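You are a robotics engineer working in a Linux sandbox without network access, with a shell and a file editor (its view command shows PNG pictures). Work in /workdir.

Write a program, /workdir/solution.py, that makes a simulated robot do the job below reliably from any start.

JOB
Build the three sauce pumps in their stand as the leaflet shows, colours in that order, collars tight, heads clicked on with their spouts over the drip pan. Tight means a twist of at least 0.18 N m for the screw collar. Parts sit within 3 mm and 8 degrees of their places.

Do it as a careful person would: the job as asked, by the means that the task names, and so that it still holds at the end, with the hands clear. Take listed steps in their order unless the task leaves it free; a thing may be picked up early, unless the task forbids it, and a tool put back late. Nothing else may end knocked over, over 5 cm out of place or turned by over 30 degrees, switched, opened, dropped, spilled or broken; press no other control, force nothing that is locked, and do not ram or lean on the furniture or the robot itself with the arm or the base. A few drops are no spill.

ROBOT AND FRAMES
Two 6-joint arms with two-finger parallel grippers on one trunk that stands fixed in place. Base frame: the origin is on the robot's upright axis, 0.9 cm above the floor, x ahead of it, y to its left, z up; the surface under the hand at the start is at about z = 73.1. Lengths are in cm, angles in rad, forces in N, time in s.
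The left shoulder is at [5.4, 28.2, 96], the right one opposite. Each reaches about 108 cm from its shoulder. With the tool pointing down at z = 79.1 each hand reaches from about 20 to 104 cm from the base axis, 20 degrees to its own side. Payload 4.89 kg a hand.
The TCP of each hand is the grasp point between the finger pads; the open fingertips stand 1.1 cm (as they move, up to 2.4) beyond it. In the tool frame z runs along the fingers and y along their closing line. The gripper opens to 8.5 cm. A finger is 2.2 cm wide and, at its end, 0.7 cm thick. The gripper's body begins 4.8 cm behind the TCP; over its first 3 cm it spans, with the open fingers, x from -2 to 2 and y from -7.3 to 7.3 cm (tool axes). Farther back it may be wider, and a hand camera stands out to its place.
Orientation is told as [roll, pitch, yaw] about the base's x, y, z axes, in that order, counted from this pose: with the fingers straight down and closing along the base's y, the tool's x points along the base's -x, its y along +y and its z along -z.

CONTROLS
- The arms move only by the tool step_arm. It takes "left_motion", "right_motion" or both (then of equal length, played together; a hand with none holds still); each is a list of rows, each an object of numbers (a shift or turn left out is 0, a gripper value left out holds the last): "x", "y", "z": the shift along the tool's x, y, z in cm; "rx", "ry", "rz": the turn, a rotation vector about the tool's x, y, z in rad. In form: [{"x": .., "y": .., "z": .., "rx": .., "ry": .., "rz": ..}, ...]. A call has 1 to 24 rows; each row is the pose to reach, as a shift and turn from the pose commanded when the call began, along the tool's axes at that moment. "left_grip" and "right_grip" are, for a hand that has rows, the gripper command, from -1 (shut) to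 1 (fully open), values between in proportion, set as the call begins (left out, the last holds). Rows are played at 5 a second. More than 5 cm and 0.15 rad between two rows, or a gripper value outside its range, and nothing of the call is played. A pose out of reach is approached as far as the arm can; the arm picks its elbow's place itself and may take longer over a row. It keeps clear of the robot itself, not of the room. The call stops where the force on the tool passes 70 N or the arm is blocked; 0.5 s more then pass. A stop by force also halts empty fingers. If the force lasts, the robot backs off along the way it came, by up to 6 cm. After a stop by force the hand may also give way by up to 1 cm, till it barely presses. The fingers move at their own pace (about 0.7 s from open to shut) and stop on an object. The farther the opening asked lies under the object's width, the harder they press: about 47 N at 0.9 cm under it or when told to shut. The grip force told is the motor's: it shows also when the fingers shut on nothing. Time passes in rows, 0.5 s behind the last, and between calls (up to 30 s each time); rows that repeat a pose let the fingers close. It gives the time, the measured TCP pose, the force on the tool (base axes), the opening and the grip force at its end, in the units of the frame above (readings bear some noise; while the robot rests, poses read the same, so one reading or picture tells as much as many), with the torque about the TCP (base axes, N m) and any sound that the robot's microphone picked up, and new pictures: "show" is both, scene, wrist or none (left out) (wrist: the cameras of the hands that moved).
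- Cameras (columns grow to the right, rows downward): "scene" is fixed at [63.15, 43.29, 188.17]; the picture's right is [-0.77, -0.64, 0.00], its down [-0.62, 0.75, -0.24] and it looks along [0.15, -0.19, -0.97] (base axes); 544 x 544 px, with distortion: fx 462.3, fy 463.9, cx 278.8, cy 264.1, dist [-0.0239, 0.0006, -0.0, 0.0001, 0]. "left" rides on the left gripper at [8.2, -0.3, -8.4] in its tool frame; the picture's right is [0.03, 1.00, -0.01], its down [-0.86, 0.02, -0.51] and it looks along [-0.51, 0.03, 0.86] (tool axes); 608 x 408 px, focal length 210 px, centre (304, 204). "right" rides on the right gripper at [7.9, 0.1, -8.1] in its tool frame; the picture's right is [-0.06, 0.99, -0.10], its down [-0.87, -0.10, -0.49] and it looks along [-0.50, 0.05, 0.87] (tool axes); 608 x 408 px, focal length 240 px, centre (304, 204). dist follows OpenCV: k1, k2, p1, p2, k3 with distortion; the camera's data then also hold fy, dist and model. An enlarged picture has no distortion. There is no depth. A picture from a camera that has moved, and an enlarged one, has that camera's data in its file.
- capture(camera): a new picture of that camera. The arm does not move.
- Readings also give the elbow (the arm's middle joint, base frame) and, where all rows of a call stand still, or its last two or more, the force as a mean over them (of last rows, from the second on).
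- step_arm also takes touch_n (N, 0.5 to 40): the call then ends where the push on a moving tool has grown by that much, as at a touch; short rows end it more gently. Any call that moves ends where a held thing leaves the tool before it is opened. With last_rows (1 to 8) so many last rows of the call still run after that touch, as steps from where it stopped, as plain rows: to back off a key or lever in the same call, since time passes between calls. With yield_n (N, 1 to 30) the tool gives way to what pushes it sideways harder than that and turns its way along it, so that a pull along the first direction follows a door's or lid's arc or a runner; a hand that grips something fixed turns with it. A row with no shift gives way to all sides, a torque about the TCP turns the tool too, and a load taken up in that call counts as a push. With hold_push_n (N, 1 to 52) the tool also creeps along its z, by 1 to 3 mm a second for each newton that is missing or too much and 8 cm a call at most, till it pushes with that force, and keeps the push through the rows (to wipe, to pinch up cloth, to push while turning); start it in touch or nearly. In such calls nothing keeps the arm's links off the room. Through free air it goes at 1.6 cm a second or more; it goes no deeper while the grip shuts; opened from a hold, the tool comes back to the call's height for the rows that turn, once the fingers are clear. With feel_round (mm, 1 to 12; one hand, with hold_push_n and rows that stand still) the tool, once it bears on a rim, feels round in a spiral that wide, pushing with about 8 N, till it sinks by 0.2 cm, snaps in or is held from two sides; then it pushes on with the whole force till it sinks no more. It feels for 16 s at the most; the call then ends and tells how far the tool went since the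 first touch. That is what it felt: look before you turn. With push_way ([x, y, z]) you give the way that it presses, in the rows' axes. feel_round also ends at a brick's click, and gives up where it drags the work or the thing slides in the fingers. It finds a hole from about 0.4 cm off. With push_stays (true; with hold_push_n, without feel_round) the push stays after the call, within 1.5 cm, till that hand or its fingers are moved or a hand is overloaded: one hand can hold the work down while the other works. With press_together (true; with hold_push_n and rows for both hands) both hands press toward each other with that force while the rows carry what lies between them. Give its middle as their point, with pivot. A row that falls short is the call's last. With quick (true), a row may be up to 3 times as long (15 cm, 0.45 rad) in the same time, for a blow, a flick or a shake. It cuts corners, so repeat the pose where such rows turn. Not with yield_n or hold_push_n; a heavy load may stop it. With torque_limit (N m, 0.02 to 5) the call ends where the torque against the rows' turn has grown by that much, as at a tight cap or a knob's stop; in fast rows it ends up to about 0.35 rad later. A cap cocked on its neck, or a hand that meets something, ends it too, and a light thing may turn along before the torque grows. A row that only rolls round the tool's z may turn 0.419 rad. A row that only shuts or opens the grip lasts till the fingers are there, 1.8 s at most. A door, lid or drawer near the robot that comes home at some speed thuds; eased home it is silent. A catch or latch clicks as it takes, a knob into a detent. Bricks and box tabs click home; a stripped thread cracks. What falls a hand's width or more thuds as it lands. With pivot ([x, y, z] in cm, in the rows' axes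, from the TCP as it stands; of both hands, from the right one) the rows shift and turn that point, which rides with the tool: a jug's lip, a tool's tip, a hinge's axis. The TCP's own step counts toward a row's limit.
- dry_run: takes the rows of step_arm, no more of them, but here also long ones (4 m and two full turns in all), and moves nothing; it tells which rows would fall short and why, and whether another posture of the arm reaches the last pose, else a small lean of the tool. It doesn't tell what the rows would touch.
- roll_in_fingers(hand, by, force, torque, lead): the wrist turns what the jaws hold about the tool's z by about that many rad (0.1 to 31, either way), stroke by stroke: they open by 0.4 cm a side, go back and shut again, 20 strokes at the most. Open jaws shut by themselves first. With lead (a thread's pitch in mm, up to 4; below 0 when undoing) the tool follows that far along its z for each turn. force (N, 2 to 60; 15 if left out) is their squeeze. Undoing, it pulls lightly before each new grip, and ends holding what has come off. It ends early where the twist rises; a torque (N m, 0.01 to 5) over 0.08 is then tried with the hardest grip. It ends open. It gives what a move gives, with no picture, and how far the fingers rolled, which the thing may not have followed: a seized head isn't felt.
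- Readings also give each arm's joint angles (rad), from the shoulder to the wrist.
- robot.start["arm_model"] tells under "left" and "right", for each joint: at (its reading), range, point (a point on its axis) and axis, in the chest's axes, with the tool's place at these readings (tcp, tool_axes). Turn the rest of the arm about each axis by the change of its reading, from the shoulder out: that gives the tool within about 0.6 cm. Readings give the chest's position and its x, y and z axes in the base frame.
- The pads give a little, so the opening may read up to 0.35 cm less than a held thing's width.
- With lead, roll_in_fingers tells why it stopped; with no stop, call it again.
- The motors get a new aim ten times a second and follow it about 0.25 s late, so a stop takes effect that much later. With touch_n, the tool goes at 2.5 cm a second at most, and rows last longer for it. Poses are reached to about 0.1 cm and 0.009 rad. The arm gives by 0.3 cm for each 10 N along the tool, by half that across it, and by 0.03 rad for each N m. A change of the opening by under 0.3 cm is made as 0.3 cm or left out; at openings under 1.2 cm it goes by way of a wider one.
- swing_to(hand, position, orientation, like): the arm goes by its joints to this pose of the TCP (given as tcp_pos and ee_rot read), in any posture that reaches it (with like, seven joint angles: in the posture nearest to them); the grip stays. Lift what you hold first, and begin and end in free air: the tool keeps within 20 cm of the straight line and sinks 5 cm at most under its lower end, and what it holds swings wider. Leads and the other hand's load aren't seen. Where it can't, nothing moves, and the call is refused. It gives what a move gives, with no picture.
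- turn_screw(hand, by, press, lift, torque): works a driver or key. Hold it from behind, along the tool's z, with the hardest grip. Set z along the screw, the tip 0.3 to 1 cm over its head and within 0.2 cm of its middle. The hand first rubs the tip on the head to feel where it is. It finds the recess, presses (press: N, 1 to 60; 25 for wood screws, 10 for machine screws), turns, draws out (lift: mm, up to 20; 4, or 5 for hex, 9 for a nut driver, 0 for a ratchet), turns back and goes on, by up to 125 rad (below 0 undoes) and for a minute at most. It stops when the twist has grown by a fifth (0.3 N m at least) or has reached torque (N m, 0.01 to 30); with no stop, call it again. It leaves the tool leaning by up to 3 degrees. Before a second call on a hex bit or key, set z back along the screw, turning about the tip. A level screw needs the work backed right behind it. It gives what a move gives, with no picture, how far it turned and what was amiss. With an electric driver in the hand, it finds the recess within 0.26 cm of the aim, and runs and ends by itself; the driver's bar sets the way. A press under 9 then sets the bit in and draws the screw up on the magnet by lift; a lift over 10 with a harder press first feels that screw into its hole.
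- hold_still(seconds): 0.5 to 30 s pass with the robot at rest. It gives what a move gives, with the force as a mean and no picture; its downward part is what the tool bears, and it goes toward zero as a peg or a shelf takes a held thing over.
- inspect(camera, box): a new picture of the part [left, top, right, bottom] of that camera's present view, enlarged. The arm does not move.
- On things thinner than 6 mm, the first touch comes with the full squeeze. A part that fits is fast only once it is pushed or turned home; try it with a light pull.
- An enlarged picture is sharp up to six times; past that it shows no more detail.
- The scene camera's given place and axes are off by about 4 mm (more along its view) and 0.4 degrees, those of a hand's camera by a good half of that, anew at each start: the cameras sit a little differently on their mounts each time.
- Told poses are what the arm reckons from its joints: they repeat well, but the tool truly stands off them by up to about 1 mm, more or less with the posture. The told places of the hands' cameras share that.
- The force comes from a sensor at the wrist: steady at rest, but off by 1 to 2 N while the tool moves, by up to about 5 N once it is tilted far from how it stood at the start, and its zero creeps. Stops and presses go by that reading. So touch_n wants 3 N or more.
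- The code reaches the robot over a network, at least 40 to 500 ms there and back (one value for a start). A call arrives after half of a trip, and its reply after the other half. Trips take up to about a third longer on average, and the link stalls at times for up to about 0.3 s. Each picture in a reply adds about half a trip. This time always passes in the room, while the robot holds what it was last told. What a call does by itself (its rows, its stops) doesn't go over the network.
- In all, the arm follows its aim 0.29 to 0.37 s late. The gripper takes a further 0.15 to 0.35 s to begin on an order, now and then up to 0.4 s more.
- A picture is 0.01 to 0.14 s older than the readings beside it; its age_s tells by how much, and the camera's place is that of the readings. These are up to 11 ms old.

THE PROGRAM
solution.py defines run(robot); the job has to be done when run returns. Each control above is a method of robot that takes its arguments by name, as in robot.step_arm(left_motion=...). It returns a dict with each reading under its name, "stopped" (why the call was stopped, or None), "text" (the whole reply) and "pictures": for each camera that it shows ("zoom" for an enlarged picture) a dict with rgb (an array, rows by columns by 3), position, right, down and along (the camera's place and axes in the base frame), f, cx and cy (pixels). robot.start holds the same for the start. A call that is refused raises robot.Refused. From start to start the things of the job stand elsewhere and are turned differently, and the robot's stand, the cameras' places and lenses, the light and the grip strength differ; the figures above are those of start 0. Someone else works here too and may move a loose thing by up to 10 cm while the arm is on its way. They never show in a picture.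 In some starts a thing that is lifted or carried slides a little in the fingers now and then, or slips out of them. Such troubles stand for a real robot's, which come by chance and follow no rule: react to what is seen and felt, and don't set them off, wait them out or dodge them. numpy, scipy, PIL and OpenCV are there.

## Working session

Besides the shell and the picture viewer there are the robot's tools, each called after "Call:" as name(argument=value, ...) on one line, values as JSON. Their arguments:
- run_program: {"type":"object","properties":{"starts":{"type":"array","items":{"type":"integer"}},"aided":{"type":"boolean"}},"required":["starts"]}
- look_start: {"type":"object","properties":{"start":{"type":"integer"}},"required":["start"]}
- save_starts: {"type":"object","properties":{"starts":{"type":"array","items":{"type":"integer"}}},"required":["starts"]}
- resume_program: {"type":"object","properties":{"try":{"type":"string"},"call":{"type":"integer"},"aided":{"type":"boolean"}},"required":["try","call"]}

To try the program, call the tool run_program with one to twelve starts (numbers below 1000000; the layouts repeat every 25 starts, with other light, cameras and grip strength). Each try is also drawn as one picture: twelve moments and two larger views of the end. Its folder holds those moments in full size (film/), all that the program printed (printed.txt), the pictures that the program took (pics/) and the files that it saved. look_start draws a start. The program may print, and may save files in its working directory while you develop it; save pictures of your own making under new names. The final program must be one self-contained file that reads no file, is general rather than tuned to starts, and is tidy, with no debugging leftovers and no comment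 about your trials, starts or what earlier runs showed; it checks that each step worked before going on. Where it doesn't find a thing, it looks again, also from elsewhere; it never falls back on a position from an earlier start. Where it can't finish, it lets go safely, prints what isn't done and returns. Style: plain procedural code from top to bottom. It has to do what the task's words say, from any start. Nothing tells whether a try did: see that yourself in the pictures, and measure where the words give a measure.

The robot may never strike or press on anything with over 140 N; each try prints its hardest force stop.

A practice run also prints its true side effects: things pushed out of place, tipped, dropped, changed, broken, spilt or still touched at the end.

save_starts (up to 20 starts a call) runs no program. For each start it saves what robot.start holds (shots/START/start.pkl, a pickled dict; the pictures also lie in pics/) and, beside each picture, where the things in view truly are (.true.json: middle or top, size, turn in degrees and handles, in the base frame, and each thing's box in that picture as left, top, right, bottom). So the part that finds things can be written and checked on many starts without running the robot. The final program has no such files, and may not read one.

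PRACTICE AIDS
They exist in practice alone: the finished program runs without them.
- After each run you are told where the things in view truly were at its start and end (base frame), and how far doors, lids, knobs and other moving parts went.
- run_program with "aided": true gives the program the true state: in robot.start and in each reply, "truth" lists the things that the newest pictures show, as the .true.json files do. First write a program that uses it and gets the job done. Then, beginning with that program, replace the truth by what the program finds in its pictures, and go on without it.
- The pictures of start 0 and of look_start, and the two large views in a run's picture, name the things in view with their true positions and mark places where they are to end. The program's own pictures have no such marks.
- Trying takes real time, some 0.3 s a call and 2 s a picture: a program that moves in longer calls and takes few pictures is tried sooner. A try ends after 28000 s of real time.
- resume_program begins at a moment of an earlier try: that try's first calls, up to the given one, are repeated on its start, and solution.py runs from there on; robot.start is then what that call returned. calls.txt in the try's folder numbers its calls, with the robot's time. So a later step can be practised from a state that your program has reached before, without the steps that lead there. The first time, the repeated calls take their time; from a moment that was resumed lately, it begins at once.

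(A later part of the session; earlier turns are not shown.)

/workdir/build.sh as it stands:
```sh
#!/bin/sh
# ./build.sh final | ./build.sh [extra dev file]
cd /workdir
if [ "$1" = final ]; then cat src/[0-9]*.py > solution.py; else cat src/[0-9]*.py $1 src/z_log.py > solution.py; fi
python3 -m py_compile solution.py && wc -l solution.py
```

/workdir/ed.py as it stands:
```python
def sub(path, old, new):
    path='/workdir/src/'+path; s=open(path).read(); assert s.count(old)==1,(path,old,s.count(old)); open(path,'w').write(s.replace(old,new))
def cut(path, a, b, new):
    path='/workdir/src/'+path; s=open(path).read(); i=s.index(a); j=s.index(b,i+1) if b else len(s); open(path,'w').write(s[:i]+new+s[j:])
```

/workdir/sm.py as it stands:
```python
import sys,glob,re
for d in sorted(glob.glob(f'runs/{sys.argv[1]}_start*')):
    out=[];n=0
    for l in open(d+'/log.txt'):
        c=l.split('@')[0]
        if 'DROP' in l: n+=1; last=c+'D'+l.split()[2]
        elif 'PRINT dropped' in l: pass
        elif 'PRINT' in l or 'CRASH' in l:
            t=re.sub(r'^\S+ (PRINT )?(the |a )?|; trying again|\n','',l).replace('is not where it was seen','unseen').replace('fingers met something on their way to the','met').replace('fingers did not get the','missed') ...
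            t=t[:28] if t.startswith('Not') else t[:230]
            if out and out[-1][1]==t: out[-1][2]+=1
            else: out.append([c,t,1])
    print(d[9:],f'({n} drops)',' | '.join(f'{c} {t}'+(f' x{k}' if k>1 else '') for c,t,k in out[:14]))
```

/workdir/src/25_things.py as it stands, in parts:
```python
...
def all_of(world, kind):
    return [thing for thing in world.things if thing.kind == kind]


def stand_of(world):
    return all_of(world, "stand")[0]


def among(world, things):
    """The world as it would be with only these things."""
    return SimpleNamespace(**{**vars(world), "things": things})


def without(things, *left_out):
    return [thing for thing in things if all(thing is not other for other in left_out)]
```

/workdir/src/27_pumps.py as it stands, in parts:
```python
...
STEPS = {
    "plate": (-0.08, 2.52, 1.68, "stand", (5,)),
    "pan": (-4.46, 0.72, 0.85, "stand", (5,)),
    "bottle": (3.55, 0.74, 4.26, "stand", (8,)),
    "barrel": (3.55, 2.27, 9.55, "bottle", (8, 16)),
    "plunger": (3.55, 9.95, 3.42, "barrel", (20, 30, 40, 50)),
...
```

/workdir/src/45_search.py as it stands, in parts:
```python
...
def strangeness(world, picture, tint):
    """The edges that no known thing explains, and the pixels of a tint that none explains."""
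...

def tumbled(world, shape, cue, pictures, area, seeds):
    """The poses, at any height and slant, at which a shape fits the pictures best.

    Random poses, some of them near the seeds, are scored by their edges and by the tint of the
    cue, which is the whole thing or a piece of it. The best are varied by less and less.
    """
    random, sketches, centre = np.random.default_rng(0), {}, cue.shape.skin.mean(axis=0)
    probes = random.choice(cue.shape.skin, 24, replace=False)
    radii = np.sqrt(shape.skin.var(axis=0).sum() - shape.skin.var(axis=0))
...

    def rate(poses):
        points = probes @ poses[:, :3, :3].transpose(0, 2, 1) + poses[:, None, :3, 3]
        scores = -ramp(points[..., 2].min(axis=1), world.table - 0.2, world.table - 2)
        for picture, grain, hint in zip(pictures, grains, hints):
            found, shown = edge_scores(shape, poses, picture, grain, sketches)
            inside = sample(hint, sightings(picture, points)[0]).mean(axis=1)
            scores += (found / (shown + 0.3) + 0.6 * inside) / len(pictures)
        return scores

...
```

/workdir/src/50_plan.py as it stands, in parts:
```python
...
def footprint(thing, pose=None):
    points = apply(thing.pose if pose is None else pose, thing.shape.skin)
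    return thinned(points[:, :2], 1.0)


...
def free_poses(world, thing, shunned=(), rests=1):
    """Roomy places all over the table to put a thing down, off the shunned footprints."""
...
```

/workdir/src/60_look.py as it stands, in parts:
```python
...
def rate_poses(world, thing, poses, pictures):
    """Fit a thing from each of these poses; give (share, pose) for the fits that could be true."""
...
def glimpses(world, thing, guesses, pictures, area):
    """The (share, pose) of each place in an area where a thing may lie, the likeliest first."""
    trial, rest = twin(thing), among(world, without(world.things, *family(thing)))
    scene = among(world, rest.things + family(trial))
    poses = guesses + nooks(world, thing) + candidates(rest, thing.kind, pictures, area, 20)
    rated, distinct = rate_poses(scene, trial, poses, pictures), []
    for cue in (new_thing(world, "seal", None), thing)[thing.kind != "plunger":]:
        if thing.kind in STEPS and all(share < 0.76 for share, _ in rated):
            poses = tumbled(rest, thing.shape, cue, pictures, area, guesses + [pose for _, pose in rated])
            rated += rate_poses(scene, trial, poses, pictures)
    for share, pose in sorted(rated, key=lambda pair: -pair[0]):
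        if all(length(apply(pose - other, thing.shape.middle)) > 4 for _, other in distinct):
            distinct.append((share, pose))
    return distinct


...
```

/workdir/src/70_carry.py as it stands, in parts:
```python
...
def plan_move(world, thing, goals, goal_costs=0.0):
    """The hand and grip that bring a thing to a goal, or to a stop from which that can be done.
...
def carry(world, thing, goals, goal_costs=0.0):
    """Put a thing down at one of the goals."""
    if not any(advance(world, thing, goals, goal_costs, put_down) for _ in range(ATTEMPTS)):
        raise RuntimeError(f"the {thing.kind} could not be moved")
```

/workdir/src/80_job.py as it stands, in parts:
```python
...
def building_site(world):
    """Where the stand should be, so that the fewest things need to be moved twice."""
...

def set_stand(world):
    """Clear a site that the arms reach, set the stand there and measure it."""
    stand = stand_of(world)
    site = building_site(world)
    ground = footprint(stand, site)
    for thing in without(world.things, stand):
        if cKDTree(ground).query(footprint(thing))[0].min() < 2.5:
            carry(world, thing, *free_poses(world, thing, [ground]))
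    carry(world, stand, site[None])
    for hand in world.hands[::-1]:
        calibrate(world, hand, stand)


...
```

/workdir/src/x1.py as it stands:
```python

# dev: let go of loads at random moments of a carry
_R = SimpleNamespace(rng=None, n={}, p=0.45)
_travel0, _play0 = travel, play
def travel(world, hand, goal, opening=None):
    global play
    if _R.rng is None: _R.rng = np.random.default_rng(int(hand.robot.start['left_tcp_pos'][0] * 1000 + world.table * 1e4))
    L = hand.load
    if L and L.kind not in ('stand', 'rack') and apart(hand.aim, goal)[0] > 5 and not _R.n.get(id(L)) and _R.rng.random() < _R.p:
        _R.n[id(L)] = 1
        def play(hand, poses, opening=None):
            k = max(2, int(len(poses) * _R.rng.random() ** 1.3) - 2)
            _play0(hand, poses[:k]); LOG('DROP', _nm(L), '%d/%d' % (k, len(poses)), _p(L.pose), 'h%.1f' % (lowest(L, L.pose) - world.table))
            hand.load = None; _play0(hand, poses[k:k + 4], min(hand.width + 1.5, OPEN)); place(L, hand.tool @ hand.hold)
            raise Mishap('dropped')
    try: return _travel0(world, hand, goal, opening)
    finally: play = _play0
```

```bash
cd /workdir && cat > e1.py <<'E'
from ed import *
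cut('45_search.py','def tumbled(','    def rate(poses)','''def tumbled(world, thing, pictures, area, seeds):
    """The poses, at any height and slant, at which a thing fits the pictures best.

    Random poses, some of them near the seeds, are scored, and the best are varied by less and less.
    """
    shape, random, sketches = thing.shape, np.random.default_rng(0), {}
    centre, probes = shape.skin.mean(axis=0), random.choice(shape.skin, 24, replace=False)
    radii = np.sqrt(shape.skin.var(axis=0).sum() - shape.skin.var(axis=0))
    grains, hints = zip(*(strangeness(world, picture, thing.tint) for picture in pictures))

''')
cut('60_look.py','    for cue in (new_thing','    for share, pose in sorted(rated','''    if thing.kind in STEPS and all(share < 0.76 for share, _ in rated):
        poses = tumbled(rest, thing, pictures, area, guesses + [pose for _, pose in rated])
        rated += rate_poses(scene, trial, poses, pictures)
''')
E
python3 e1.py; cat sim.py; cat t7.py
```

```text
# planner-only simulation on stored or shuffled layouts
from dev import *
import dev, sys
G=vars(dev); MR=make_room
def world_of(k):
    table,scale,T=pickle.load(open(f'tmp/world{k}.pkl','rb'))
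    hands=[SimpleNamespace(name=n,side=s,load=None,opening=8.5) for n,s in (('left',1),('right',-1))]
    for h in hands: h.aim=h.tool=rest_pose(h)
    w=SimpleNamespace(hands=hands,things=[],table=table,scale=scale,order=['red','brown','yellow'])
    for kind,pose,col in T:
        t=new_thing(w,kind,pose); t.colour=col; w.things.append(t)
    return w
def draw(w,tag='',k=3):
    im=np.full((75*k,145*k,3),255,np.uint8)
    px=lambda p:np.stack([(95-p[:,1])*k,(125-p[:,0])*k],1).round().astype(int)
    for x in (57,80,100): cv2.line(im,*px(np.array([[x,95],[x,-50]])),(220,220,220))
    for y in (0,50): cv2.line(im,*px(np.array([[50,y],[125,y]])),(220,220,220))
    for t in w.things:
        c=dict(pan=(0,0,0),stand=(200,100,0),head=(0,0,255),bottle=(0,140,255),barrel=(0,160,0),collar=(0,0,0)).get(t.kind,(140,140,140))
        for p in px(footprint(t)): cv2.circle(im,p,1,c,-1)
    cv2.putText(im,str(tag),(5,15),0,.5,(0,0,0)); return im
def shuffle(w,seed):
    """new places for the small parts, like the task's own"""
    r=np.random.default_rng(seed); S=all_of(w,'stand')[0]; P=np.concatenate([footprint(t) for t in w.things]); x0=P[:,0].min(); y0=S.pose[1,3]
    L=[t for t in w.things if t.kind in ('bottle','barrel','head','collar')]; rest=without(w.things,*L)
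    for t in L:
        tree=cKDTree(np.concatenate([footprint(o) for o in rest]))
        while 1:
            m=middle_of(t); left=t.kind in('bottle','barrel')
            p=shift(r.uniform(x0,110 if t.kind=='barrel' else 104),y0+(r.uniform(5,55) if left else -r.uniform(5,50)))@spin(z=r.uniform(0,6.3))@shift(-m[0],-m[1])@t.pose
            f=footprint(t,p)
            if tree.query(f)[0].min()>1.5 and f[:,0].min()>x0: break
        t.pose=p; rest.append(t)
def dry(k,seed=0):
    w=world_of(k); log=[]
    if k==8: all_of(w,'leaflet')[0].pose=shift(106,15,w.table+.45)@spin(z=-math.pi/2)
    while len(all_of(w,'barrel'))<3 or len(all_of(w,'bottle'))<3 or len(all_of(w,'collar'))<3:
        R=all_of(w,'rack')[0]; b=all_of(w,'barrel')[0]; m=middle_of(b)
        t=new_thing(w,'barrel',R.pose@shift(1,13,m[2]-w.table)@spin(z=3.0)@spin(x=1.447)@shift(*-b.shape.middle)); w.things.append(t)
    all_of(w,'rack')[0].parts=all_of(w,'plunger'); all_of(w,'block')[0].parts=all_of(w,'plate')
    for kind in('bottle','plate','head'):
        for t,c in zip(all_of(w,kind),np.random.default_rng(k+seed).permutation(w.order)): t.colour=c
    if seed: shuffle(w,seed*100+k)
    w.border=table_border(w)
    def g(world,hand,thing,grip):
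        detach(world,thing); hand.load=thing; hand.grip=grip; T=thing.pose@grip.pose; hand.t0=math.degrees(math.acos(min(1,-T[2,2])))
    def tag(hand,goal): return '%s%s%d/%d'%(hand.load.kind[:3],hand.name[0].upper(),hand.t0,math.degrees(math.acos(min(1,-(goal@hand.grip.pose)[2,2])))+.5)+('*%g'%hand.grip.cost if hand.grip.cost else '')
    def pd(world,hand,goal): log.append('('+tag(hand,goal)+')'); place(hand.load,goal); hand.load=None
    def pi(world,hand,goal): log.append(tag(hand,goal)); place(hand.load,goal); hand.load.fast=True; holder_of(world,hand.load).parts.append(hand.load); hand.load=None
    G.update(grasp=g,lift=lambda *a:None,put_down=pd,put_in=pi,calibrate=lambda *a:None,misplaced=lambda *a:[])
    def mr(world,thing,*a):
        tree=obstacles(without(world.things,thing)); gr=grips_of(thing)
        log.append('ROOM %s %s free%d/%d'%(thing.kind,apply(thing.pose,[(0,0,0),(0,0,10)])[:,:2].round().astype(int).tolist(),np.isfinite(grip_costs(world,gr,[thing.pose],tree)).sum(),np.isfinite(grip_costs(world,gr,[thing.pose])).sum()))
        if sum('ROOM' in l for l in log)>3: raise RuntimeError('loop')
        MR(world,thing,*a)
    G.update(make_room=mr); t0=time.time()
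    try:
        set_stand(w)
        for kind in STEPS: do_step(w,kind)
        R=all_of(w,'rack')[0]
        if R.home is not None: carry(w,R,R.home[None])
    except Exception as e: log.append('FAIL '+repr(e)); cv2.imwrite(f'tmp/f{k}_{seed}.png',draw(w,(k,seed),5))
    print(k,seed,'%.0fs'%(time.time()-t0),all_of(w,'stand')[0].pose[:2,3].round(),' '.join(l for l in log if V or l[0] in '(RF' or '*3' in l or '/6' in l or '/45' in l and l[:3]!='bar'),flush=True)
    return w
V=0
if __name__=='__main__':
    for a in sys.argv[1:]: dry(*map(int,a.split('.')))
from sim import *
# plans for fallen parts, and travel paths
w=world_of(int(sys.argv[1])); print(w.scale); w.border=table_border(w); S=all_of(w,'stand')[0]; S.pose=shift(84,26,w.table)@spin(z=-math.pi/2); w.things=without(w.things,*all_of(w,'pan'))
G['holder_of']=lambda w,p:S
for kind,rests in (('head',[(3.05,0),(1.53,1.42)]),('plunger',[(1.59,0)]),('collar',[UPSIDE_DOWN])):
  for r in rests:
    for yaw in (0.3,2.2):
        t=all_of(w,kind)[0]; t.pump=1; p0=t.pose; p=shift(72,32)@spin(z=yaw)@spin(x=r[0])@spin(z=r[1])@shift(*-t.shape.middle); t.pose=shift(z=w.table-lowest(t,p))@p; t0=time.time(); out=[]
        for n in range(6):
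            pl=plan_move(w,t,alike_poses(t,place_of(w,t)))
            if not pl: out.append('NONE'); break
            out.append('%s%g %.0f/%.0f'%(pl.hand.name[0],pl.grip.cost,*(math.degrees(math.acos(min(1,-(q@pl.grip.pose)[2,2]))) for q in (t.pose,pl.goal)))); t.pose=pl.goal
            if pl.final: break
        print(kind,np.round(r,1),out,'%.0fs'%(time.time()-t0),flush=True); t.pose=p0
```

```bash
cd /workdir && ls tmp/world*.pkl | tr '\n' ' '; export OMP_NUM_THREADS=1; (timeout 560 python3 sim.py 0.1 1.1 2.1 3.1 4.1 0.2 1.2 2.2 3.2 4.2 0.3 1.3 > tmp/r1.txt 2>&1 & timeout 560 python3 sim.py 5.1 6.1 7.1 8.1 5.2 6.2 7.2 8.2 5.3 6.3 7.3 8.3 > tmp/r2.txt 2>&1; wait); cat tmp/r1.txt tmp/r2.txt | awk '{n=gsub(/\(/,"("); f=""; if (match($0,/(ROOM|FAIL).*/)) f=substr($0,RSTART,200); print $1,$2,$3,$4,$5,n" moves",f}'
```

```text
tmp/world0.pkl tmp/world1.pkl tmp/world10.pkl tmp/world11.pkl tmp/world2.pkl tmp/world3.pkl tmp/world4.pkl tmp/world5.pkl tmp/world6.pkl tmp/world7.pkl tmp/world8.pkl tmp/world9.pkl 0 1 37s [76. 20.] 3 moves 
1 1 35s [84. 26.] 4 moves 
2 1 45s [78. 12.] 3 moves 
3 1 43s [78. 16.] 3 moves 
4 1 43s [82. 16.] 4 moves 
0 2 34s [76. 12.] 3 moves 
1 2 23s [86. 26.] 2 moves 
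2 2 46s [70. -6.] 2 moves 
3 2 39s [80. 12.] 3 moves 
4 2 26s [82. 22.] 1 moves 
0 3 40s [ 72. 4 moves 
1 3 48s [80. 24.] 4 moves 
5 1 5s [94. 26.] 1 moves ROOM pan [[78, 26], [78, 26]] free80/124 FAIL RuntimeError("the pan can't be reached")
6 1 60s [72. 16.] 6 moves 
7 1 53s [82. 16.] 6 moves 
8 1 57s [80. 4.] 6 moves 
5 2 46s [82. 20.] 6 moves 
6 2 40s [84. 24.] 4 moves 
7 2 70s [76. 16.] 6 moves ROOM barrel [[105, 68], [111, 76]] free0/292 (racL1/0) (barL39/41*3) (racL0/1)
8 2 47s [80. 4.] 4 moves 
5 3 39s [86. 26.] 5 moves 
6 3 61s [84. 22.] 6 moves 
7 3 30s [84. 28.] 2 moves 
```

View /workdir/tmp/f5_1.png

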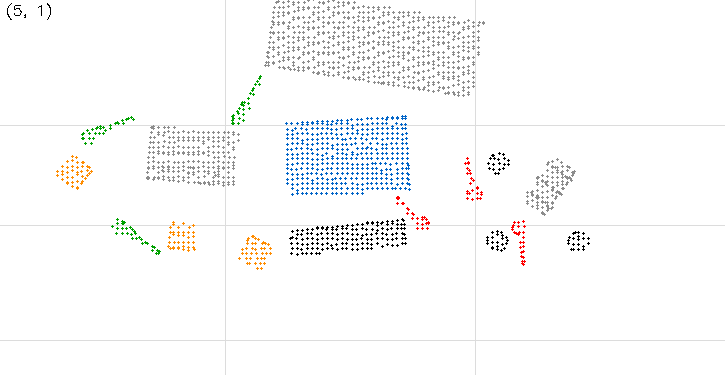

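```bash
cd /workdir && cat > e1.py <<'E'
from ed import *
cut('80_job.py','def set_stand(','    carry(world, stand, site[None])','''def clear_ground(world, thing, pose, shunned=()):
    """Move away what lies where a thing is to stand; small parts in turn make way for the pan."""
    grounds = [*shunned, footprint(thing, pose)]
    for other in without(world.things, thing, stand_of(world)):
        if cKDTree(grounds[-1]).query(footprint(other))[0].min() < 2.5:
            spots, costs = free_poses(world, other, grounds)
            if other.kind == "pan" and not plan_move(world, other, spots):
                large = without(world.things, *all_of(world, "head"), *all_of(world, "collar"))
                spots, costs = free_poses(among(world, large), other, grounds)
                for best in np.argsort(costs.ravel())[:1]:
                    clear_ground(world, other, spots[best], grounds)
                spots, costs = free_poses(world, other, grounds)
            carry(world, other, spots, costs)


def set_stand(world):
    """Clear a site that the arms reach, set the stand there and measure it."""
    stand, site = stand_of(world), building_site(world)
    clear_ground(world, stand, site)
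''')
E
python3 e1.py; export OMP_NUM_THREADS=1; (timeout 500 python3 sim.py 5.1 5.4 5.5 9.1 10.1 11.1 9.2 10.2 11.2 > tmp/r1.txt 2>&1 & /usr/bin/time -v python3 sim.py 2 2>&1 | grep "Maximum res";  timeout 450 python3 sim.py 1.4 1.5 4.3 4.4 7.4 7.5 6.4 6.5 > tmp/r2.txt 2>&1; wait); cat tmp/r1.txt tmp/r2.txt | awk '{n=gsub(/\(/,"("); f=""; if (match($0,/(ROOM|FAIL).*/)) f=substr($0,RSTART,200); print $1,$2,$3,$4,$5,n" moves",f}'; ./build.sh src/x1.py
```

```text
5 1 40s [84. 20.] 9 moves 
5 4 24s [84. 28.] 3 moves 
5 5 34s [82. 16.] 6 moves 
9 1 36s [80. 4.] 4 moves 
10 1 27s [76. 4.] 3 moves 
11 1 40s [74. 14.] 4 moves 
9 2 50s [78. 4.] 7 moves 
10 2 32s [ 74. 4 moves 
11 2 34s [78. -2.] 2 moves 
1 4 32s [84. 22.] 3 moves 
1 5 28s [84. 26.] 3 moves 
4 3 33s [84. 20.] 4 moves 
4 4 45s [78. 12.] 5 moves 
7 4 33s [82. 16.] 4 moves 
7 5 38s [82. 16.] 5 moves 
6 4 34s [80. 24.] 3 moves 
6 5 27s [84. 22.] 3 moves 
2202 solution.py
```

Call:
run_program(starts=[10,52,55,58,9,76,79,82,37,36])

```text
start 10: the program ran to its end; ended at 2860 s after 1002 calls; force stops 0; side effects: none; picture: runs/017_start10/film.png
truly, at the start (base frame, cm): pump stand middle [88.9, 6.1, 76.3], turned 176.0 degrees; pump bottle middle [76.6, 38.1, 79.2], turned 67.0 degrees; pump barrel middle [70.4, 52.4, 74.9], turned -24.0 degrees; pump plunger middle [86.0, 48.0, 78.0], turned 136.0 degrees; name plate middle [92.6, -17.9, 76.5], turned -95.0 degrees; pump bottle middle [66.2, 38.6, 79.2], turned 163.0 degrees; pump barrel middle [98.7, 25.8, 74.9], turned -121.0 degrees; pump plunger middle [87.0, 42.8, 78.0], turned 122.0 degrees; name plate middle [89.3, -17.9, 76.5], turned -93.0 degrees; pump bottle middle [101.3, 49.1, 79.2], turned 69.0 degrees;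 pump barrel middle [81.4, 60.9, 74.9], turned -8.0 degrees; pump plunger middle [88.0, 37.6, 78.0], turned 82.0 degrees; name plate middle [96.0, -18.3, 76.5], turned -93.0 degrees; drip pan middle [69.7, 18.2, 74.9], turned 88.0 degrees; screw collar middle [67.2, -8.3, 75.4], turned -55.0 degrees; pump head middle [77.1, -12.0, 75.2], turned -168.0 degrees
truly, at the end (base frame, cm): pump stand middle [78.0, 13.9, 76.3], turned -90.0 degrees; pump bottle middle [81.5, 21.5, 80.0], turned 90.0 degrees; pump plunger middle [81.5, 13.8, 87.0], turned 117.0 degrees; name plate middle [78.0, 21.6, 78.4], turned -91.0 degrees; pump bottle middle [81.5, 13.8, 80.0], turned 89.0 degrees; pump barrel middle [81.5, 21.5, 81.4], turned 25.0 degrees; pump plunger middle [81.5, 21.5, 87.0], turned 178.0 degrees; name plate middle [78.0, 13.8, 78.4], turned -90.0 degrees; pump bottle middle [81.5, 6.2, 80.0], turned 89.0 degrees; pump plunger middle [81.5, 6.2, 87.0], turned 61.0 degrees; name plate middle [77.9, 6.2, 78.4], turned -90.0 degrees; drip pan middle [73.9, 13.8, 75.6], turned -90.0 degrees; screw collar middle [81.5, 21.5, 85.6], turned 30.0 degrees; pump head middle [78.6, 21.5, 90.7], turned -91.0 degrees; screw collar middle [81.5, 13.8, 85.6], turned -134.0 degrees; pump head middle [78.6, 13.8, 90.6], turned -89.0 degrees

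start 52: the program ran to its end; ended at 3260 s after 975 calls; force stops 0; side effects: none; picture: runs/017_start52/film.png
truly, at the start (base frame, cm): pump stand middle [92.6, 22.1, 77.3], turned -94.0 degrees; pump bottle middle [81.0, 54.6, 80.2], turned -84.0 degrees; pump barrel middle [98.7, 59.2, 75.8], turned -107.0 degrees; pump plunger middle [89.0, 49.6, 78.9], turned -81.0 degrees; name plate middle [97.7, -26.0, 77.5], turned -119.0 degrees; pump bottle middle [108.0, 38.9, 80.2], turned 127.0 degrees; pump barrel middle [71.1, 47.8, 75.8], turned 89.0 degrees; pump plunger middle [88.6, 44.4, 78.9], turned -17.0 degrees; name plate middle [94.8, -24.3, 77.5], turned -119.0 degrees; pump bottle middle [66.3, 37.2, 80.2], turned 175.0 degrees; pump barrel middle [78.3, 39.5, 75.8], turned -93.0 degrees; pump plunger middle [88.2, 39.2, 78.9], turned -123.0 degrees; name plate middle [91.9, -22.7, 77.5], turned -119.0 degrees; drip pan middle [71.3, 19.9, 75.9], turned 91.0 degrees; screw collar middle [73.6, -20.9, 76.4], turned -36.0 degrees; pump head middle [65.9, -7.4, 76.2], turned 172.0 degrees
truly, at the end (base frame, cm): pump stand middle [78.0, 17.9, 77.3], turned -90.0 degrees; pump bottle middle [81.4, 25.5, 80.9], turned 89.0 degrees; pump plunger middle [81.4, 10.4, 87.8], turned -98.0 degrees; name plate middle [77.9, 25.4, 79.3], turned -90.0 degrees; pump bottle middle [81.4, 17.9, 80.9], turned 90.0 degrees; pump plunger middle [81.5, 17.9, 87.8], turned -13.0 degrees; name plate middle [78.0, 18.0, 79.3], turned 90.0 degrees; pump bottle middle [81.4, 10.4, 80.9], turned 179.0 degrees; name plate middle [77.8, 10.4, 79.4], turned -90.0 degrees; drip pan middle [73.9, 18.0, 76.6], turned -90.0 degrees; screw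 collar middle [81.4, 10.4, 86.5], turned -75.0 degrees; pump head middle [78.6, 25.5, 91.4], turned -90.0 degrees; screw collar middle [81.4, 17.9, 86.5], turned 72.0 degrees; pump head middle [78.6, 18.0, 91.5], turned -90.0 degrees; screw collar middle [81.4, 25.5, 86.5], turned 172.0 degrees; pump head middle [78.5, 10.4, 91.4], turned -90.0 degrees

start 55: the program ran to its end; ended at 810 s after 229 calls; force stops 0; side effects: none; picture: runs/017_start55/film.png
truly, at the start (base frame, cm): pump stand middle [93.8, 25.8, 76.2], turned 94.0 degrees; pump bottle middle [72.8, 45.3, 79.1], turned 34.0 degrees; pump barrel middle [80.6, 63.9, 74.7], turned 160.0 degrees; pump plunger middle [91.4, 62.3, 77.9], turned 4.0 degrees; name plate middle [88.0, -15.0, 76.4], turned -126.0 degrees; pump bottle middle [96.4, 75.7, 79.1], turned 178.0 degrees; pump barrel middle [93.7, 45.4, 74.7], turned -85.0 degrees; pump plunger middle [91.0, 56.9, 77.9], turned -24.0 degrees; name plate middle [90.7, -17.0, 76.4], turned -126.0 degrees; pump bottle middle [82.8, 53.0, 79.1], turned -163.0 degrees; pump barrel middle [79.5, 78.6, 74.7], turned 73.0 degrees; pump plunger middle [90.5, 51.6, 77.9], turned 38.0 degrees; name plate middle [85.2, -13.0, 76.4], turned -126.0 degrees; drip pan middle [77.8, 25.6, 74.7], turned -85.0 degrees; screw collar middle [70.3, -15.0, 75.2], turned -75.0 degrees; pump head middle [68.3, 18.0, 75.0], turned -164.0 degrees
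truly, at the end (base frame, cm): pump stand middle [86.0, 28.1, 76.2], turned -90.0 degrees; pump bottle middle [72.8, 45.3, 79.1], turned 34.0 degrees; pump barrel middle [80.6, 63.9, 74.7], turned 160.0 degrees; pump plunger middle [91.4, 62.3, 77.9], turned 4.0 degrees; name plate middle [85.9, 35.9, 78.3], turned -90.0 degrees; pump bottle middle [96.4, 75.7, 79.1], turned 178.0 degrees; pump barrel middle [93.7, 45.4, 74.7], turned -85.0 degrees; pump plunger middle [91.0, 56.9, 77.9], turned -24.0 degrees; name plate middle [86.0, 28.0, 78.3], turned -89.0 degrees; pump bottle middle [82.8, 53.0, 79.1], turned -163.0 degrees; pump barrel middle [79.5, 78.6, 74.7], turned 73.0 degrees; pump plunger middle [90.5, 51.6, 77.9], turned 38.0 degrees; name plate middle [83.7, -9.1, 75.8], turned -121.0 degrees; drip pan middle [74.1, 27.0, 74.7], turned -90.0 degrees; screw collar middle [70.3, -15.0, 75.2], turned -75.0 degrees; pump head middle [68.3, 18.0, 75.0], turned -164.0 degrees

start 58: the program ran to its end; ended at 2439 s after 758 calls; force stops 0; side effects: none; picture: runs/017_start58/film.png
truly, at the start (base frame, cm): pump stand middle [87.9, 16.5, 76.9], turned -94.0 degrees; pump bottle middle [66.4, 42.3, 79.7], turned -100.0 degrees; pump barrel middle [75.4, 40.1, 75.5], turned -12.0 degrees; pump plunger middle [90.2, 50.6, 78.5], turned 141.0 degrees; name plate middle [91.7, -18.5, 77.1], turned -104.0 degrees; pump bottle middle [69.8, 53.5, 79.7], turned -109.0 degrees; pump barrel middle [84.0, 56.1, 75.5], turned -119.0 degrees; pump plunger middle [87.5, 46.2, 78.5], turned -161.0 degrees; name plate middle [95.0, -18.8, 77.1], turned -104.0 degrees; pump bottle middle [64.2, -4.9, 79.7], turned -87.0 degrees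; pump barrel middle [61.9, 49.4, 75.5], turned 101.0 degrees; pump plunger middle [84.8, 41.9, 78.5], turned -130.0 degrees; name plate middle [88.7, -17.2, 77.1], turned -104.0 degrees; drip pan middle [69.1, 15.5, 75.5], turned -65.0 degrees; screw collar middle [77.9, -7.9, 76.0], turned 133.0 degrees; pump head middle [81.9, -3.1, 75.8], turned 82.0 degrees
truly, at the end (base frame, cm): pump stand middle [77.9, 16.0, 76.9], turned -90.0 degrees; pump bottle middle [81.3, 23.4, 80.5], turned -179.0 degrees; name plate middle [77.9, 23.4, 78.9], turned -90.0 degrees; pump bottle middle [81.3, 16.1, 80.5], turned 179.0 degrees; pump plunger middle [81.3, 16.0, 87.2], turned 33.0 degrees; name plate middle [77.9, 16.0, 78.9], turned 91.0 degrees; pump bottle middle [81.4, 8.5, 80.5], turned 180.0 degrees; pump plunger middle [81.4, 8.5, 87.2], turned 66.0 degrees; name plate middle [77.9, 8.6, 78.9], turned -90.0 degrees; drip pan middle [73.9, 16.0, 76.2], turned -90.0 degrees; screw collar middle [81.3, 16.1, 85.9], turned -89.0 degrees; pump head middle [78.4, 23.4, 90.8], turned -89.0 degrees; screw collar middle [81.3, 23.4, 85.9], turned -47.0 degrees; pump head middle [78.4, 16.0, 90.8], turned -89.0 degrees; screw collar middle [81.4, 8.5, 85.9], turned 45.0 degrees; pump head middle [78.6, 8.5, 90.9], turned -90.0 degrees

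start 9: the program ran to its end; ended at 2298 s after 703 calls; force stops 0; side effects: none; picture: runs/017_start9/film.png
truly, at the start (base frame, cm): pump stand middle [89.7, 17.7, 77.0], turned -77.0 degrees; pump bottle middle [76.5, 59.9, 79.8], turned 126.0 degrees; pump barrel middle [107.1, 52.9, 75.8], turned 88.0 degrees; pump plunger middle [95.6, 53.8, 78.6], turned 66.0 degrees; name plate middle [91.4, -20.1, 77.1], turned -103.0 degrees; pump bottle middle [100.1, 34.4, 79.8], turned 176.0 degrees; pump barrel middle [74.3, 68.3, 75.5], turned 102.0 degrees; pump plunger middle [94.5, 48.8, 78.6], turned -47.0 degrees; name plate middle [88.0, -20.0, 77.1], turned -104.0 degrees; pump bottle middle [98.0, 65.3, 79.8], turned -92.0 degrees; pump barrel middle [88.1, 36.6, 75.5], turned 100.0 degrees; pump plunger middle [93.5, 43.7, 78.6], turned 116.0 degrees; name plate middle [94.4, -21.6, 77.1], turned -104.0 degrees; drip pan middle [73.4, 30.3, 75.5], turned -86.0 degrees; screw collar middle [85.3, 0.9, 76.1], turned -169.0 degrees; pump head middle [74.2, -17.4, 75.9], turned -68.0 degrees
truly, at the end (base frame, cm): pump stand middle [81.9, 18.1, 77.0], turned -90.0 degrees; pump bottle middle [85.4, 25.5, 80.6], turned 90.0 degrees; pump barrel middle [85.2, 10.5, 82.0], turned -121.0 degrees; pump plunger middle [85.4, 25.6, 87.4], turned 162.0 degrees; name plate middle [81.9, 25.6, 79.0], turned -90.0 degrees; pump bottle middle [85.4, 18.1, 80.6], turned 179.0 degrees; pump barrel middle [85.4, 25.6, 82.0], turned 63.0 degrees; pump plunger middle [85.3, 18.1, 87.4], turned -21.0 degrees; name plate middle [81.8, 18.1, 79.0], turned -90.0 degrees; pump bottle middle [85.2, 10.5, 80.6], turned -90.0 degrees; pump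 barrel middle [85.3, 18.1, 82.0], turned 5.0 degrees; pump plunger middle [102.4, 2.8, 75.2], turned -24.0 degrees; name plate middle [81.8, 10.6, 79.0], turned -91.0 degrees; drip pan middle [77.8, 18.1, 76.3], turned 90.0 degrees; screw collar middle [85.3, 0.9, 76.1], turned -169.0 degrees; pump head middle [74.2, -17.4, 75.9], turned -68.0 degrees

start 76: the program ran to its end; ended at 3185 s after 945 calls; force stops 0; side effects: none; picture: runs/017_start76/film.png
truly, at the start (base frame, cm): pump stand middle [91.8, 26.1, 75.5], turned -90.0 degrees; pump bottle middle [88.6, 71.6, 78.5], turned -11.0 degrees; pump barrel middle [71.5, 77.1, 74.1], turned 67.0 degrees; pump plunger middle [83.0, 58.1, 77.2], turned 122.0 degrees; name plate middle [91.5, -8.4, 75.7], turned -107.0 degrees; pump bottle middle [63.2, 76.6, 78.5], turned 34.0 degrees; pump barrel middle [96.5, 51.1, 74.1], turned 18.0 degrees; pump plunger middle [80.1, 53.6, 77.2], turned -144.0 degrees; name plate middle [88.3, -7.3, 75.7], turned -107.0 degrees; pump bottle middle [77.4, 34.3, 78.5], turned -161.0 degrees; pump barrel middle [66.8, 57.3, 74.1], turned 20.0 degrees; pump plunger middle [77.3, 49.0, 77.2], turned -170.0 degrees; name plate middle [85.3, -5.3, 75.7], turned -107.0 degrees; drip pan middle [63.7, 30.3, 74.1], turned 100.0 degrees; screw collar middle [70.0, -14.3, 74.6], turned -81.0 degrees; pump head middle [91.9, 4.2, 74.4], turned -121.0 degrees
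truly, at the end (base frame, cm): pump stand middle [84.0, 25.8, 75.5], turned -90.0 degrees; pump bottle middle [87.5, 33.6, 79.3], turned -1.0 degrees; pump plunger middle [87.4, 18.1, 86.4], turned 100.0 degrees; name plate middle [84.0, 33.7, 77.7], turned -89.0 degrees; pump bottle middle [87.5, 25.8, 79.3], turned 1.0 degrees; pump plunger middle [87.5, 25.7, 86.4], turned -110.0 degrees; name plate middle [83.9, 25.9, 77.7], turned -90.0 degrees; pump bottle middle [87.4, 18.1, 79.3], turned -2.0 degrees; pump plunger middle [87.5, 33.6, 86.4], turned -120.0 degrees; name plate middle [83.9, 18.0, 77.7], turned -91.0 degrees; drip pan middle [79.6, 25.8, 74.8], turned 89.0 degrees; screw collar middle [87.5, 33.6, 85.0], turned -103.0 degrees; pump head middle [84.5, 33.6, 90.1], turned -91.0 degrees; screw collar middle [87.5, 25.8, 85.0], turned -30.0 degrees; pump head middle [84.5, 25.8, 90.1], turned -90.0 degrees; screw collar middle [87.4, 18.1, 85.0], turned -73.0 degrees

start 79: the program ran to its end; ended at 2075 s after 675 calls; force stops 0; side effects: none; picture: runs/017_start79/film.png
truly, at the start (base frame, cm): pump stand middle [83.1, 28.3, 76.0], turned 105.0 degrees; pump bottle middle [69.3, 71.6, 78.8], turned -87.0 degrees; pump barrel middle [60.7, 57.8, 74.5], turned -19.0 degrees; pump plunger middle [82.5, 58.6, 77.6], turned 175.0 degrees; name plate middle [88.5, -14.0, 76.1], turned -67.0 degrees; pump bottle middle [61.0, 39.6, 78.8], turned -90.0 degrees; pump barrel middle [71.0, 59.2, 74.5], turned 173.0 degrees; pump plunger middle [83.9, 53.6, 77.6], turned -12.0 degrees; name plate middle [91.1, -11.8, 76.1], turned -68.0 degrees; pump bottle middle [69.2, 45.8, 78.8], turned 38.0 degrees; pump barrel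 middle [74.7, 56.0, 74.5], turned 11.0 degrees; pump plunger middle [85.3, 48.6, 77.6], turned -148.0 degrees; name plate middle [85.4, -15.2, 76.1], turned -67.0 degrees; drip pan middle [66.6, 24.4, 74.5], turned -83.0 degrees; screw collar middle [84.9, 3.3, 75.1], turned -158.0 degrees; pump head middle [74.0, -15.1, 74.9], turned 125.0 degrees
truly, at the end (base frame, cm): pump stand middle [82.0, 18.0, 76.0], turned -90.0 degrees; pump bottle middle [85.4, 25.5, 79.6], turned -90.0 degrees; pump plunger middle [85.5, 10.4, 86.5], turned 142.0 degrees; name plate middle [81.9, 25.5, 78.0], turned -90.0 degrees; pump bottle middle [85.4, 18.0, 79.6], turned -90.0 degrees; pump plunger middle [85.4, 18.1, 86.5], turned -42.0 degrees; name plate middle [81.9, 18.0, 78.0], turned -90.0 degrees; pump bottle middle [85.4, 10.5, 79.6], turned 2.0 degrees; pump plunger middle [85.4, 25.5, 86.5], turned -165.0 degrees; name plate middle [82.0, 10.4, 78.0], turned -89.0 degrees; drip pan middle [77.7, 18.0, 75.3], turned -90.0 degrees; screw collar middle [85.4, 10.5, 85.2], turned -68.0 degrees; pump head middle [82.5, 25.5, 90.2], turned -89.0 degrees; screw collar middle [85.4, 18.0, 85.2], turned 105.0 degrees; pump head middle [82.4, 18.1, 90.1], turned -90.0 degrees; screw collar middle [85.4, 25.5, 85.2], turned 76.0 degrees

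start 82: the program ran to its end; ended at 2744 s after 898 calls; force stops 0; side effects: none; picture: runs/017_start82/film.png
truly, at the start (base frame, cm): pump stand middle [86.7, 22.9, 77.4], turned 15.0 degrees; pump bottle middle [72.7, 56.2, 80.4], turned -124.0 degrees; pump barrel middle [96.8, 53.9, 76.1], turned -49.0 degrees; pump plunger middle [87.3, 58.3, 79.1], turned -80.0 degrees; name plate middle [95.4, -12.5, 77.6], turned -80.0 degrees; pump bottle middle [87.3, 71.2, 80.4], turned 4.0 degrees; pump barrel middle [90.6, 63.7, 75.9], turned -111.0 degrees; pump plunger middle [86.9, 52.9, 79.1], turned 165.0 degrees; name plate middle [91.9, -13.1, 77.6], turned -80.0 degrees; pump bottle middle [83.6, 36.9, 80.4], turned -66.0 degrees; pump barrel middle [106.1, 47.2, 75.9], turned 60.0 degrees; pump plunger middle [86.5, 47.4, 79.1], turned 23.0 degrees; name plate middle [88.5, -13.7, 77.6], turned -80.0 degrees; drip pan middle [66.5, 17.0, 75.9], turned -93.0 degrees; screw collar middle [65.2, -8.7, 76.4], turned 68.0 degrees; pump head middle [75.6, -10.7, 76.2], turned -78.0 degrees
truly, at the end (base frame, cm): pump stand middle [82.0, 16.0, 77.4], turned -90.0 degrees; pump bottle middle [85.7, 23.9, 81.2], turned 88.0 degrees; pump plunger middle [85.6, 8.0, 88.4], turned -90.0 degrees; name plate middle [82.0, 23.9, 79.5], turned -90.0 degrees; pump bottle middle [85.6, 16.0, 81.2], turned 0.0 degrees; pump plunger middle [85.7, 15.9, 88.4], turned 152.0 degrees; name plate middle [82.0, 16.1, 79.5], turned 90.0 degrees; pump bottle middle [85.6, 8.0, 81.2], turned 179.0 degrees; pump plunger middle [85.7, 23.9, 88.4], turned 12.0 degrees; name plate middle [81.9, 8.0, 79.5], turned -90.0 degrees; drip pan middle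 [77.8, 15.9, 76.7], turned -90.0 degrees; screw collar middle [85.7, 23.9, 87.0], turned 135.0 degrees; pump head middle [82.6, 23.9, 92.3], turned -90.0 degrees; screw collar middle [85.6, 16.0, 87.0], turned -96.0 degrees; pump head middle [82.6, 16.0, 92.2], turned -90.0 degrees; screw collar middle [85.6, 8.0, 87.0], turned 30.0 degrees

start 37: the program ran to its end; ended at 1908 s after 615 calls; force stops 0; side effects: sauce barrel on the floor; picture: runs/017_start37/film.png
truly, at the start (base frame, cm): pump stand middle [83.8, 16.4, 76.8], turned -111.0 degrees; pump bottle middle [78.0, 35.6, 79.8], turned 5.0 degrees; pump barrel middle [81.3, 46.3, 75.3], turned -178.0 degrees; pump plunger middle [91.4, 57.1, 78.5], turned 92.0 degrees; name plate middle [76.7, -12.9, 77.0], turned -112.0 degrees; pump bottle middle [72.7, 51.0, 79.8], turned -105.0 degrees; pump barrel middle [61.5, 50.9, 75.3], turned 151.0 degrees; pump plunger middle [89.2, 52.2, 78.5], turned 6.0 degrees; name plate middle [80.2, -13.4, 77.0], turned -113.0 degrees; pump bottle middle [87.7, 35.9, 79.8], turned -19.0 degrees; pump barrel middle [96.9, 28.8, 75.3], turned 35.0 degrees; pump plunger middle [87.0, 47.2, 78.5], turned -44.0 degrees; name plate middle [83.1, -15.5, 77.0], turned -112.0 degrees; drip pan middle [67.9, 22.8, 75.3], turned -88.0 degrees; screw collar middle [68.8, -2.7, 75.9], turned -159.0 degrees; pump head middle [103.9, -18.6, 75.7], turned 5.0 degrees
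truly, at the end (base frame, cm): pump stand middle [81.9, 16.0, 76.8], turned -90.0 degrees; pump bottle middle [85.5, 23.9, 80.6], turned 0.0 degrees; pump barrel middle [85.4, 16.1, 82.1], turned 109.0 degrees; pump plunger middle [91.4, 57.1, 78.5], turned 92.0 degrees; name plate middle [81.8, 23.9, 79.0], turned -90.0 degrees; pump bottle middle [85.4, 16.1, 80.6], turned -90.0 degrees; pump barrel middle [6.6, 48.0, 1.3], turned 150.0 degrees; pump plunger middle [89.2, 52.2, 78.5], turned 6.0 degrees; name plate middle [81.9, 16.1, 79.0], turned 90.0 degrees; pump bottle middle [85.5, 8.2, 80.6], turned 0.0 degrees; pump barrel middle [85.5, 8.3, 82.1], turned 172.0 degrees; pump plunger middle [87.0, 47.2, 78.5], turned -44.0 degrees; name plate middle [81.9, 8.2, 79.0], turned -90.0 degrees; drip pan middle [77.7, 16.0, 76.1], turned -90.0 degrees; screw collar middle [68.8, -2.7, 75.9], turned -159.0 degrees; pump head middle [103.9, -18.6, 75.7], turned 5.0 degrees

start 36: the program ran to its end; ended at 3972 s after 1188 calls; force stops 0; side effects: none; picture: runs/017_start36/film.png
truly, at the start (base frame, cm): pump stand middle [85.3, 5.6, 76.1], turned 47.0 degrees; pump bottle middle [69.0, 64.9, 79.1], turned 96.0 degrees; pump barrel middle [109.6, 41.6, 74.7], turned -26.0 degrees; pump plunger middle [85.6, 46.1, 77.8], turned -127.0 degrees; name plate middle [92.5, -25.4, 76.3], turned -97.0 degrees; pump bottle middle [64.8, 50.6, 79.1], turned -149.0 degrees; pump barrel middle [78.4, 26.0, 74.7], turned -139.0 degrees; pump plunger middle [84.9, 40.9, 77.8], turned 143.0 degrees; name plate middle [95.9, -25.9, 76.3], turned -97.0 degrees; pump bottle middle [66.8, 32.7, 79.1], turned -127.0 degrees; pump barrel middle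 [77.2, 57.5, 74.7], turned 68.0 degrees; pump plunger middle [84.2, 35.7, 77.8], turned 145.0 degrees; name plate middle [89.2, -24.8, 76.3], turned -98.0 degrees; drip pan middle [65.3, 15.1, 74.7], turned 86.0 degrees; screw collar middle [80.5, -16.1, 75.2], turned -15.0 degrees; pump head middle [87.9, -37.4, 75.0], turned -55.0 degrees
truly, at the end (base frame, cm): pump stand middle [80.0, 3.9, 76.1], turned -90.0 degrees; pump bottle middle [83.5, 11.6, 79.8], turned 90.0 degrees; pump plunger middle [83.4, -3.7, 86.8], turned 86.0 degrees; name plate middle [79.9, 11.6, 78.2], turned -90.0 degrees; pump bottle middle [83.4, 3.9, 79.8], turned -180.0 degrees; pump plunger middle [83.4, 4.0, 86.8], turned 11.0 degrees; name plate middle [79.9, 4.0, 78.2], turned 90.0 degrees; pump bottle middle [83.4, -3.8, 79.8], turned 0.0 degrees; pump plunger middle [83.5, 11.6, 86.8], turned 91.0 degrees; name plate middle [80.0, -3.7, 78.2], turned 90.0 degrees; drip pan middle [75.7, 4.1, 75.5], turned 90.0 degrees; screw collar middle [83.4, -3.8, 85.5], turned -78.0 degrees; pump head middle [80.6, 11.6, 90.6], turned -90.0 degrees; screw collar middle [83.5, 11.6, 85.5], turned 124.0 degrees; pump head middle [80.4, 3.9, 90.6], turned -89.0 degrees; screw collar middle [83.4, 3.9, 85.5], turned -45.0 degrees
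```

```bash
cd /workdir && python3 sm.py 017; for s in 55 9 37; do echo == $s; grep "DROP\|FIND AGAIN\|PRINT\|found again\|PLAN" runs/017_start$s/log.txt | sed -E 's/ +/ /g' | awk '/DROP|slipped/{n=NR} {a[NR]=$0} END{for(i=n-1;i<=NR&&i<n+5;i++)print a[i]}' | cut -c1-150; done
```

```text
start10 (8 drops) 115 stand unseen | 198 plate slipped | 223 missed plate | 263 plate slipped | 287 missed plate | 315 plate slipped | 402 plate unseen | 458 met pan x4 | 660 barrel slipped | 1002 The three pumps are built.
start36 (13 drops) 420 barrel unseen x7 | 691 missed barrel x2 | 734 met barrel | 781 missed barrel | 1123 head unseen | 1188 The three pumps are built.
start37 (6 drops) 382 barrel can't be reached | 478 barrel is not home | 564 barrel can't be reached | 570 barrel is not home | 614 barrel can't be reached | 615 Not done: the step with the 
start52 (6 drops) 238 pan slipped x2 | 544 collar is not home | 670 head unseen | 694 head slipped | 727 head unseen x2 | 823 head slipped | 878 head unseen x2 | 975 The three pumps are built.
start55 (1 drops) 160 plate can't be reached | 166 plate is not home | 194 plate can't be reached | 200 plate is not home | 228 plate can't be reached | 229 Not done: the step with the 
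start58 (7 drops) 391 missed barrel | 428 barrel slipped | 713 rack slipped | 758 The three pumps are built.
start76 (11 drops) 358 barrel unseen | 442 met barrel x4 | 811 head slipped | 887 head unseen | 945 The three pumps are built.
start79 (4 drops) 585 plate is not home | 615 plate can't be reached | 621 plate is not home | 675 The three pumps are built.
start82 (11 drops) 489 barrel unseen | 898 The three pumps are built.
start9 (8 drops) 107 head unseen | 397 barrel slipped x2 | 629 plunger can't be reached | 635 plunger is not home | 666 plunger can't be reached | 672 plunger is not home | 702 plunger can't be reached | 703 Not done: the step with the 
== 55
136@432 PLAN plateY 0s [ 85.25 -12.9 74.36] t0 y54 left w5.8 take [ 84.97 -12.7 79.05] t165 y144 leave [85.6 20.28 80.95] t165 y-180 
143@448 DROP plateY 2/21 [ 84.48 -11.43 78.3 ] t0 y56 h4.5
144@450 PRINT dropped; trying again
146@455 FIND AGAIN plateY
160@493 found again plateY [83.63 -9.08 77.87] t180 y59
160@493 PLAN plateY 11s [83.63 -9.08 77.87] t180 y59 NONE
== 9
604@1896 PLAN plunger 4s [93.07 22.88 75.05] t0 y-90 left w1.1 take [92.88 23.21 82.62] t165 y120 leave [84.83 10.56 91.5 ] t165 y165 
611@1917 DROP plunger 8/17 [88.22 19.31 93.13] t2 y-77 h18.5
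612@1919 PRINT dropped; trying again
614@1923 FIND AGAIN plunger
629@1971 found again plunger [100.91 -0.42 75.29] t91 y156
629@1971 PLAN plunger 3s [100.91 -0.42 75.29] t91 y156 NONE
== 37
423@1252 PLAN barrel 7s [93.7 32.93 74.86] t83 y38 left w2.1 take [98.07 27.35 77.52] t158 y128 leave [73.77 42.13 77.52] t158 y150 VIA
430@1273 DROP barrel 2/18 [90.1 35.55 77.74] t84 y40 h2.7
431@1274 PRINT dropped; trying again
433@1278 FIND AGAIN barrel
448@1316 found again barrel [88.86 38.75 74.86] t83 y69
448@1316 PLAN barrel 7s [88.86 38.75 74.86] t83 y69 left w2.1 take [98.95 34.87 77.81] t173 y159 leave [76.99 40.27 77.81] t173 y150 VIA
```

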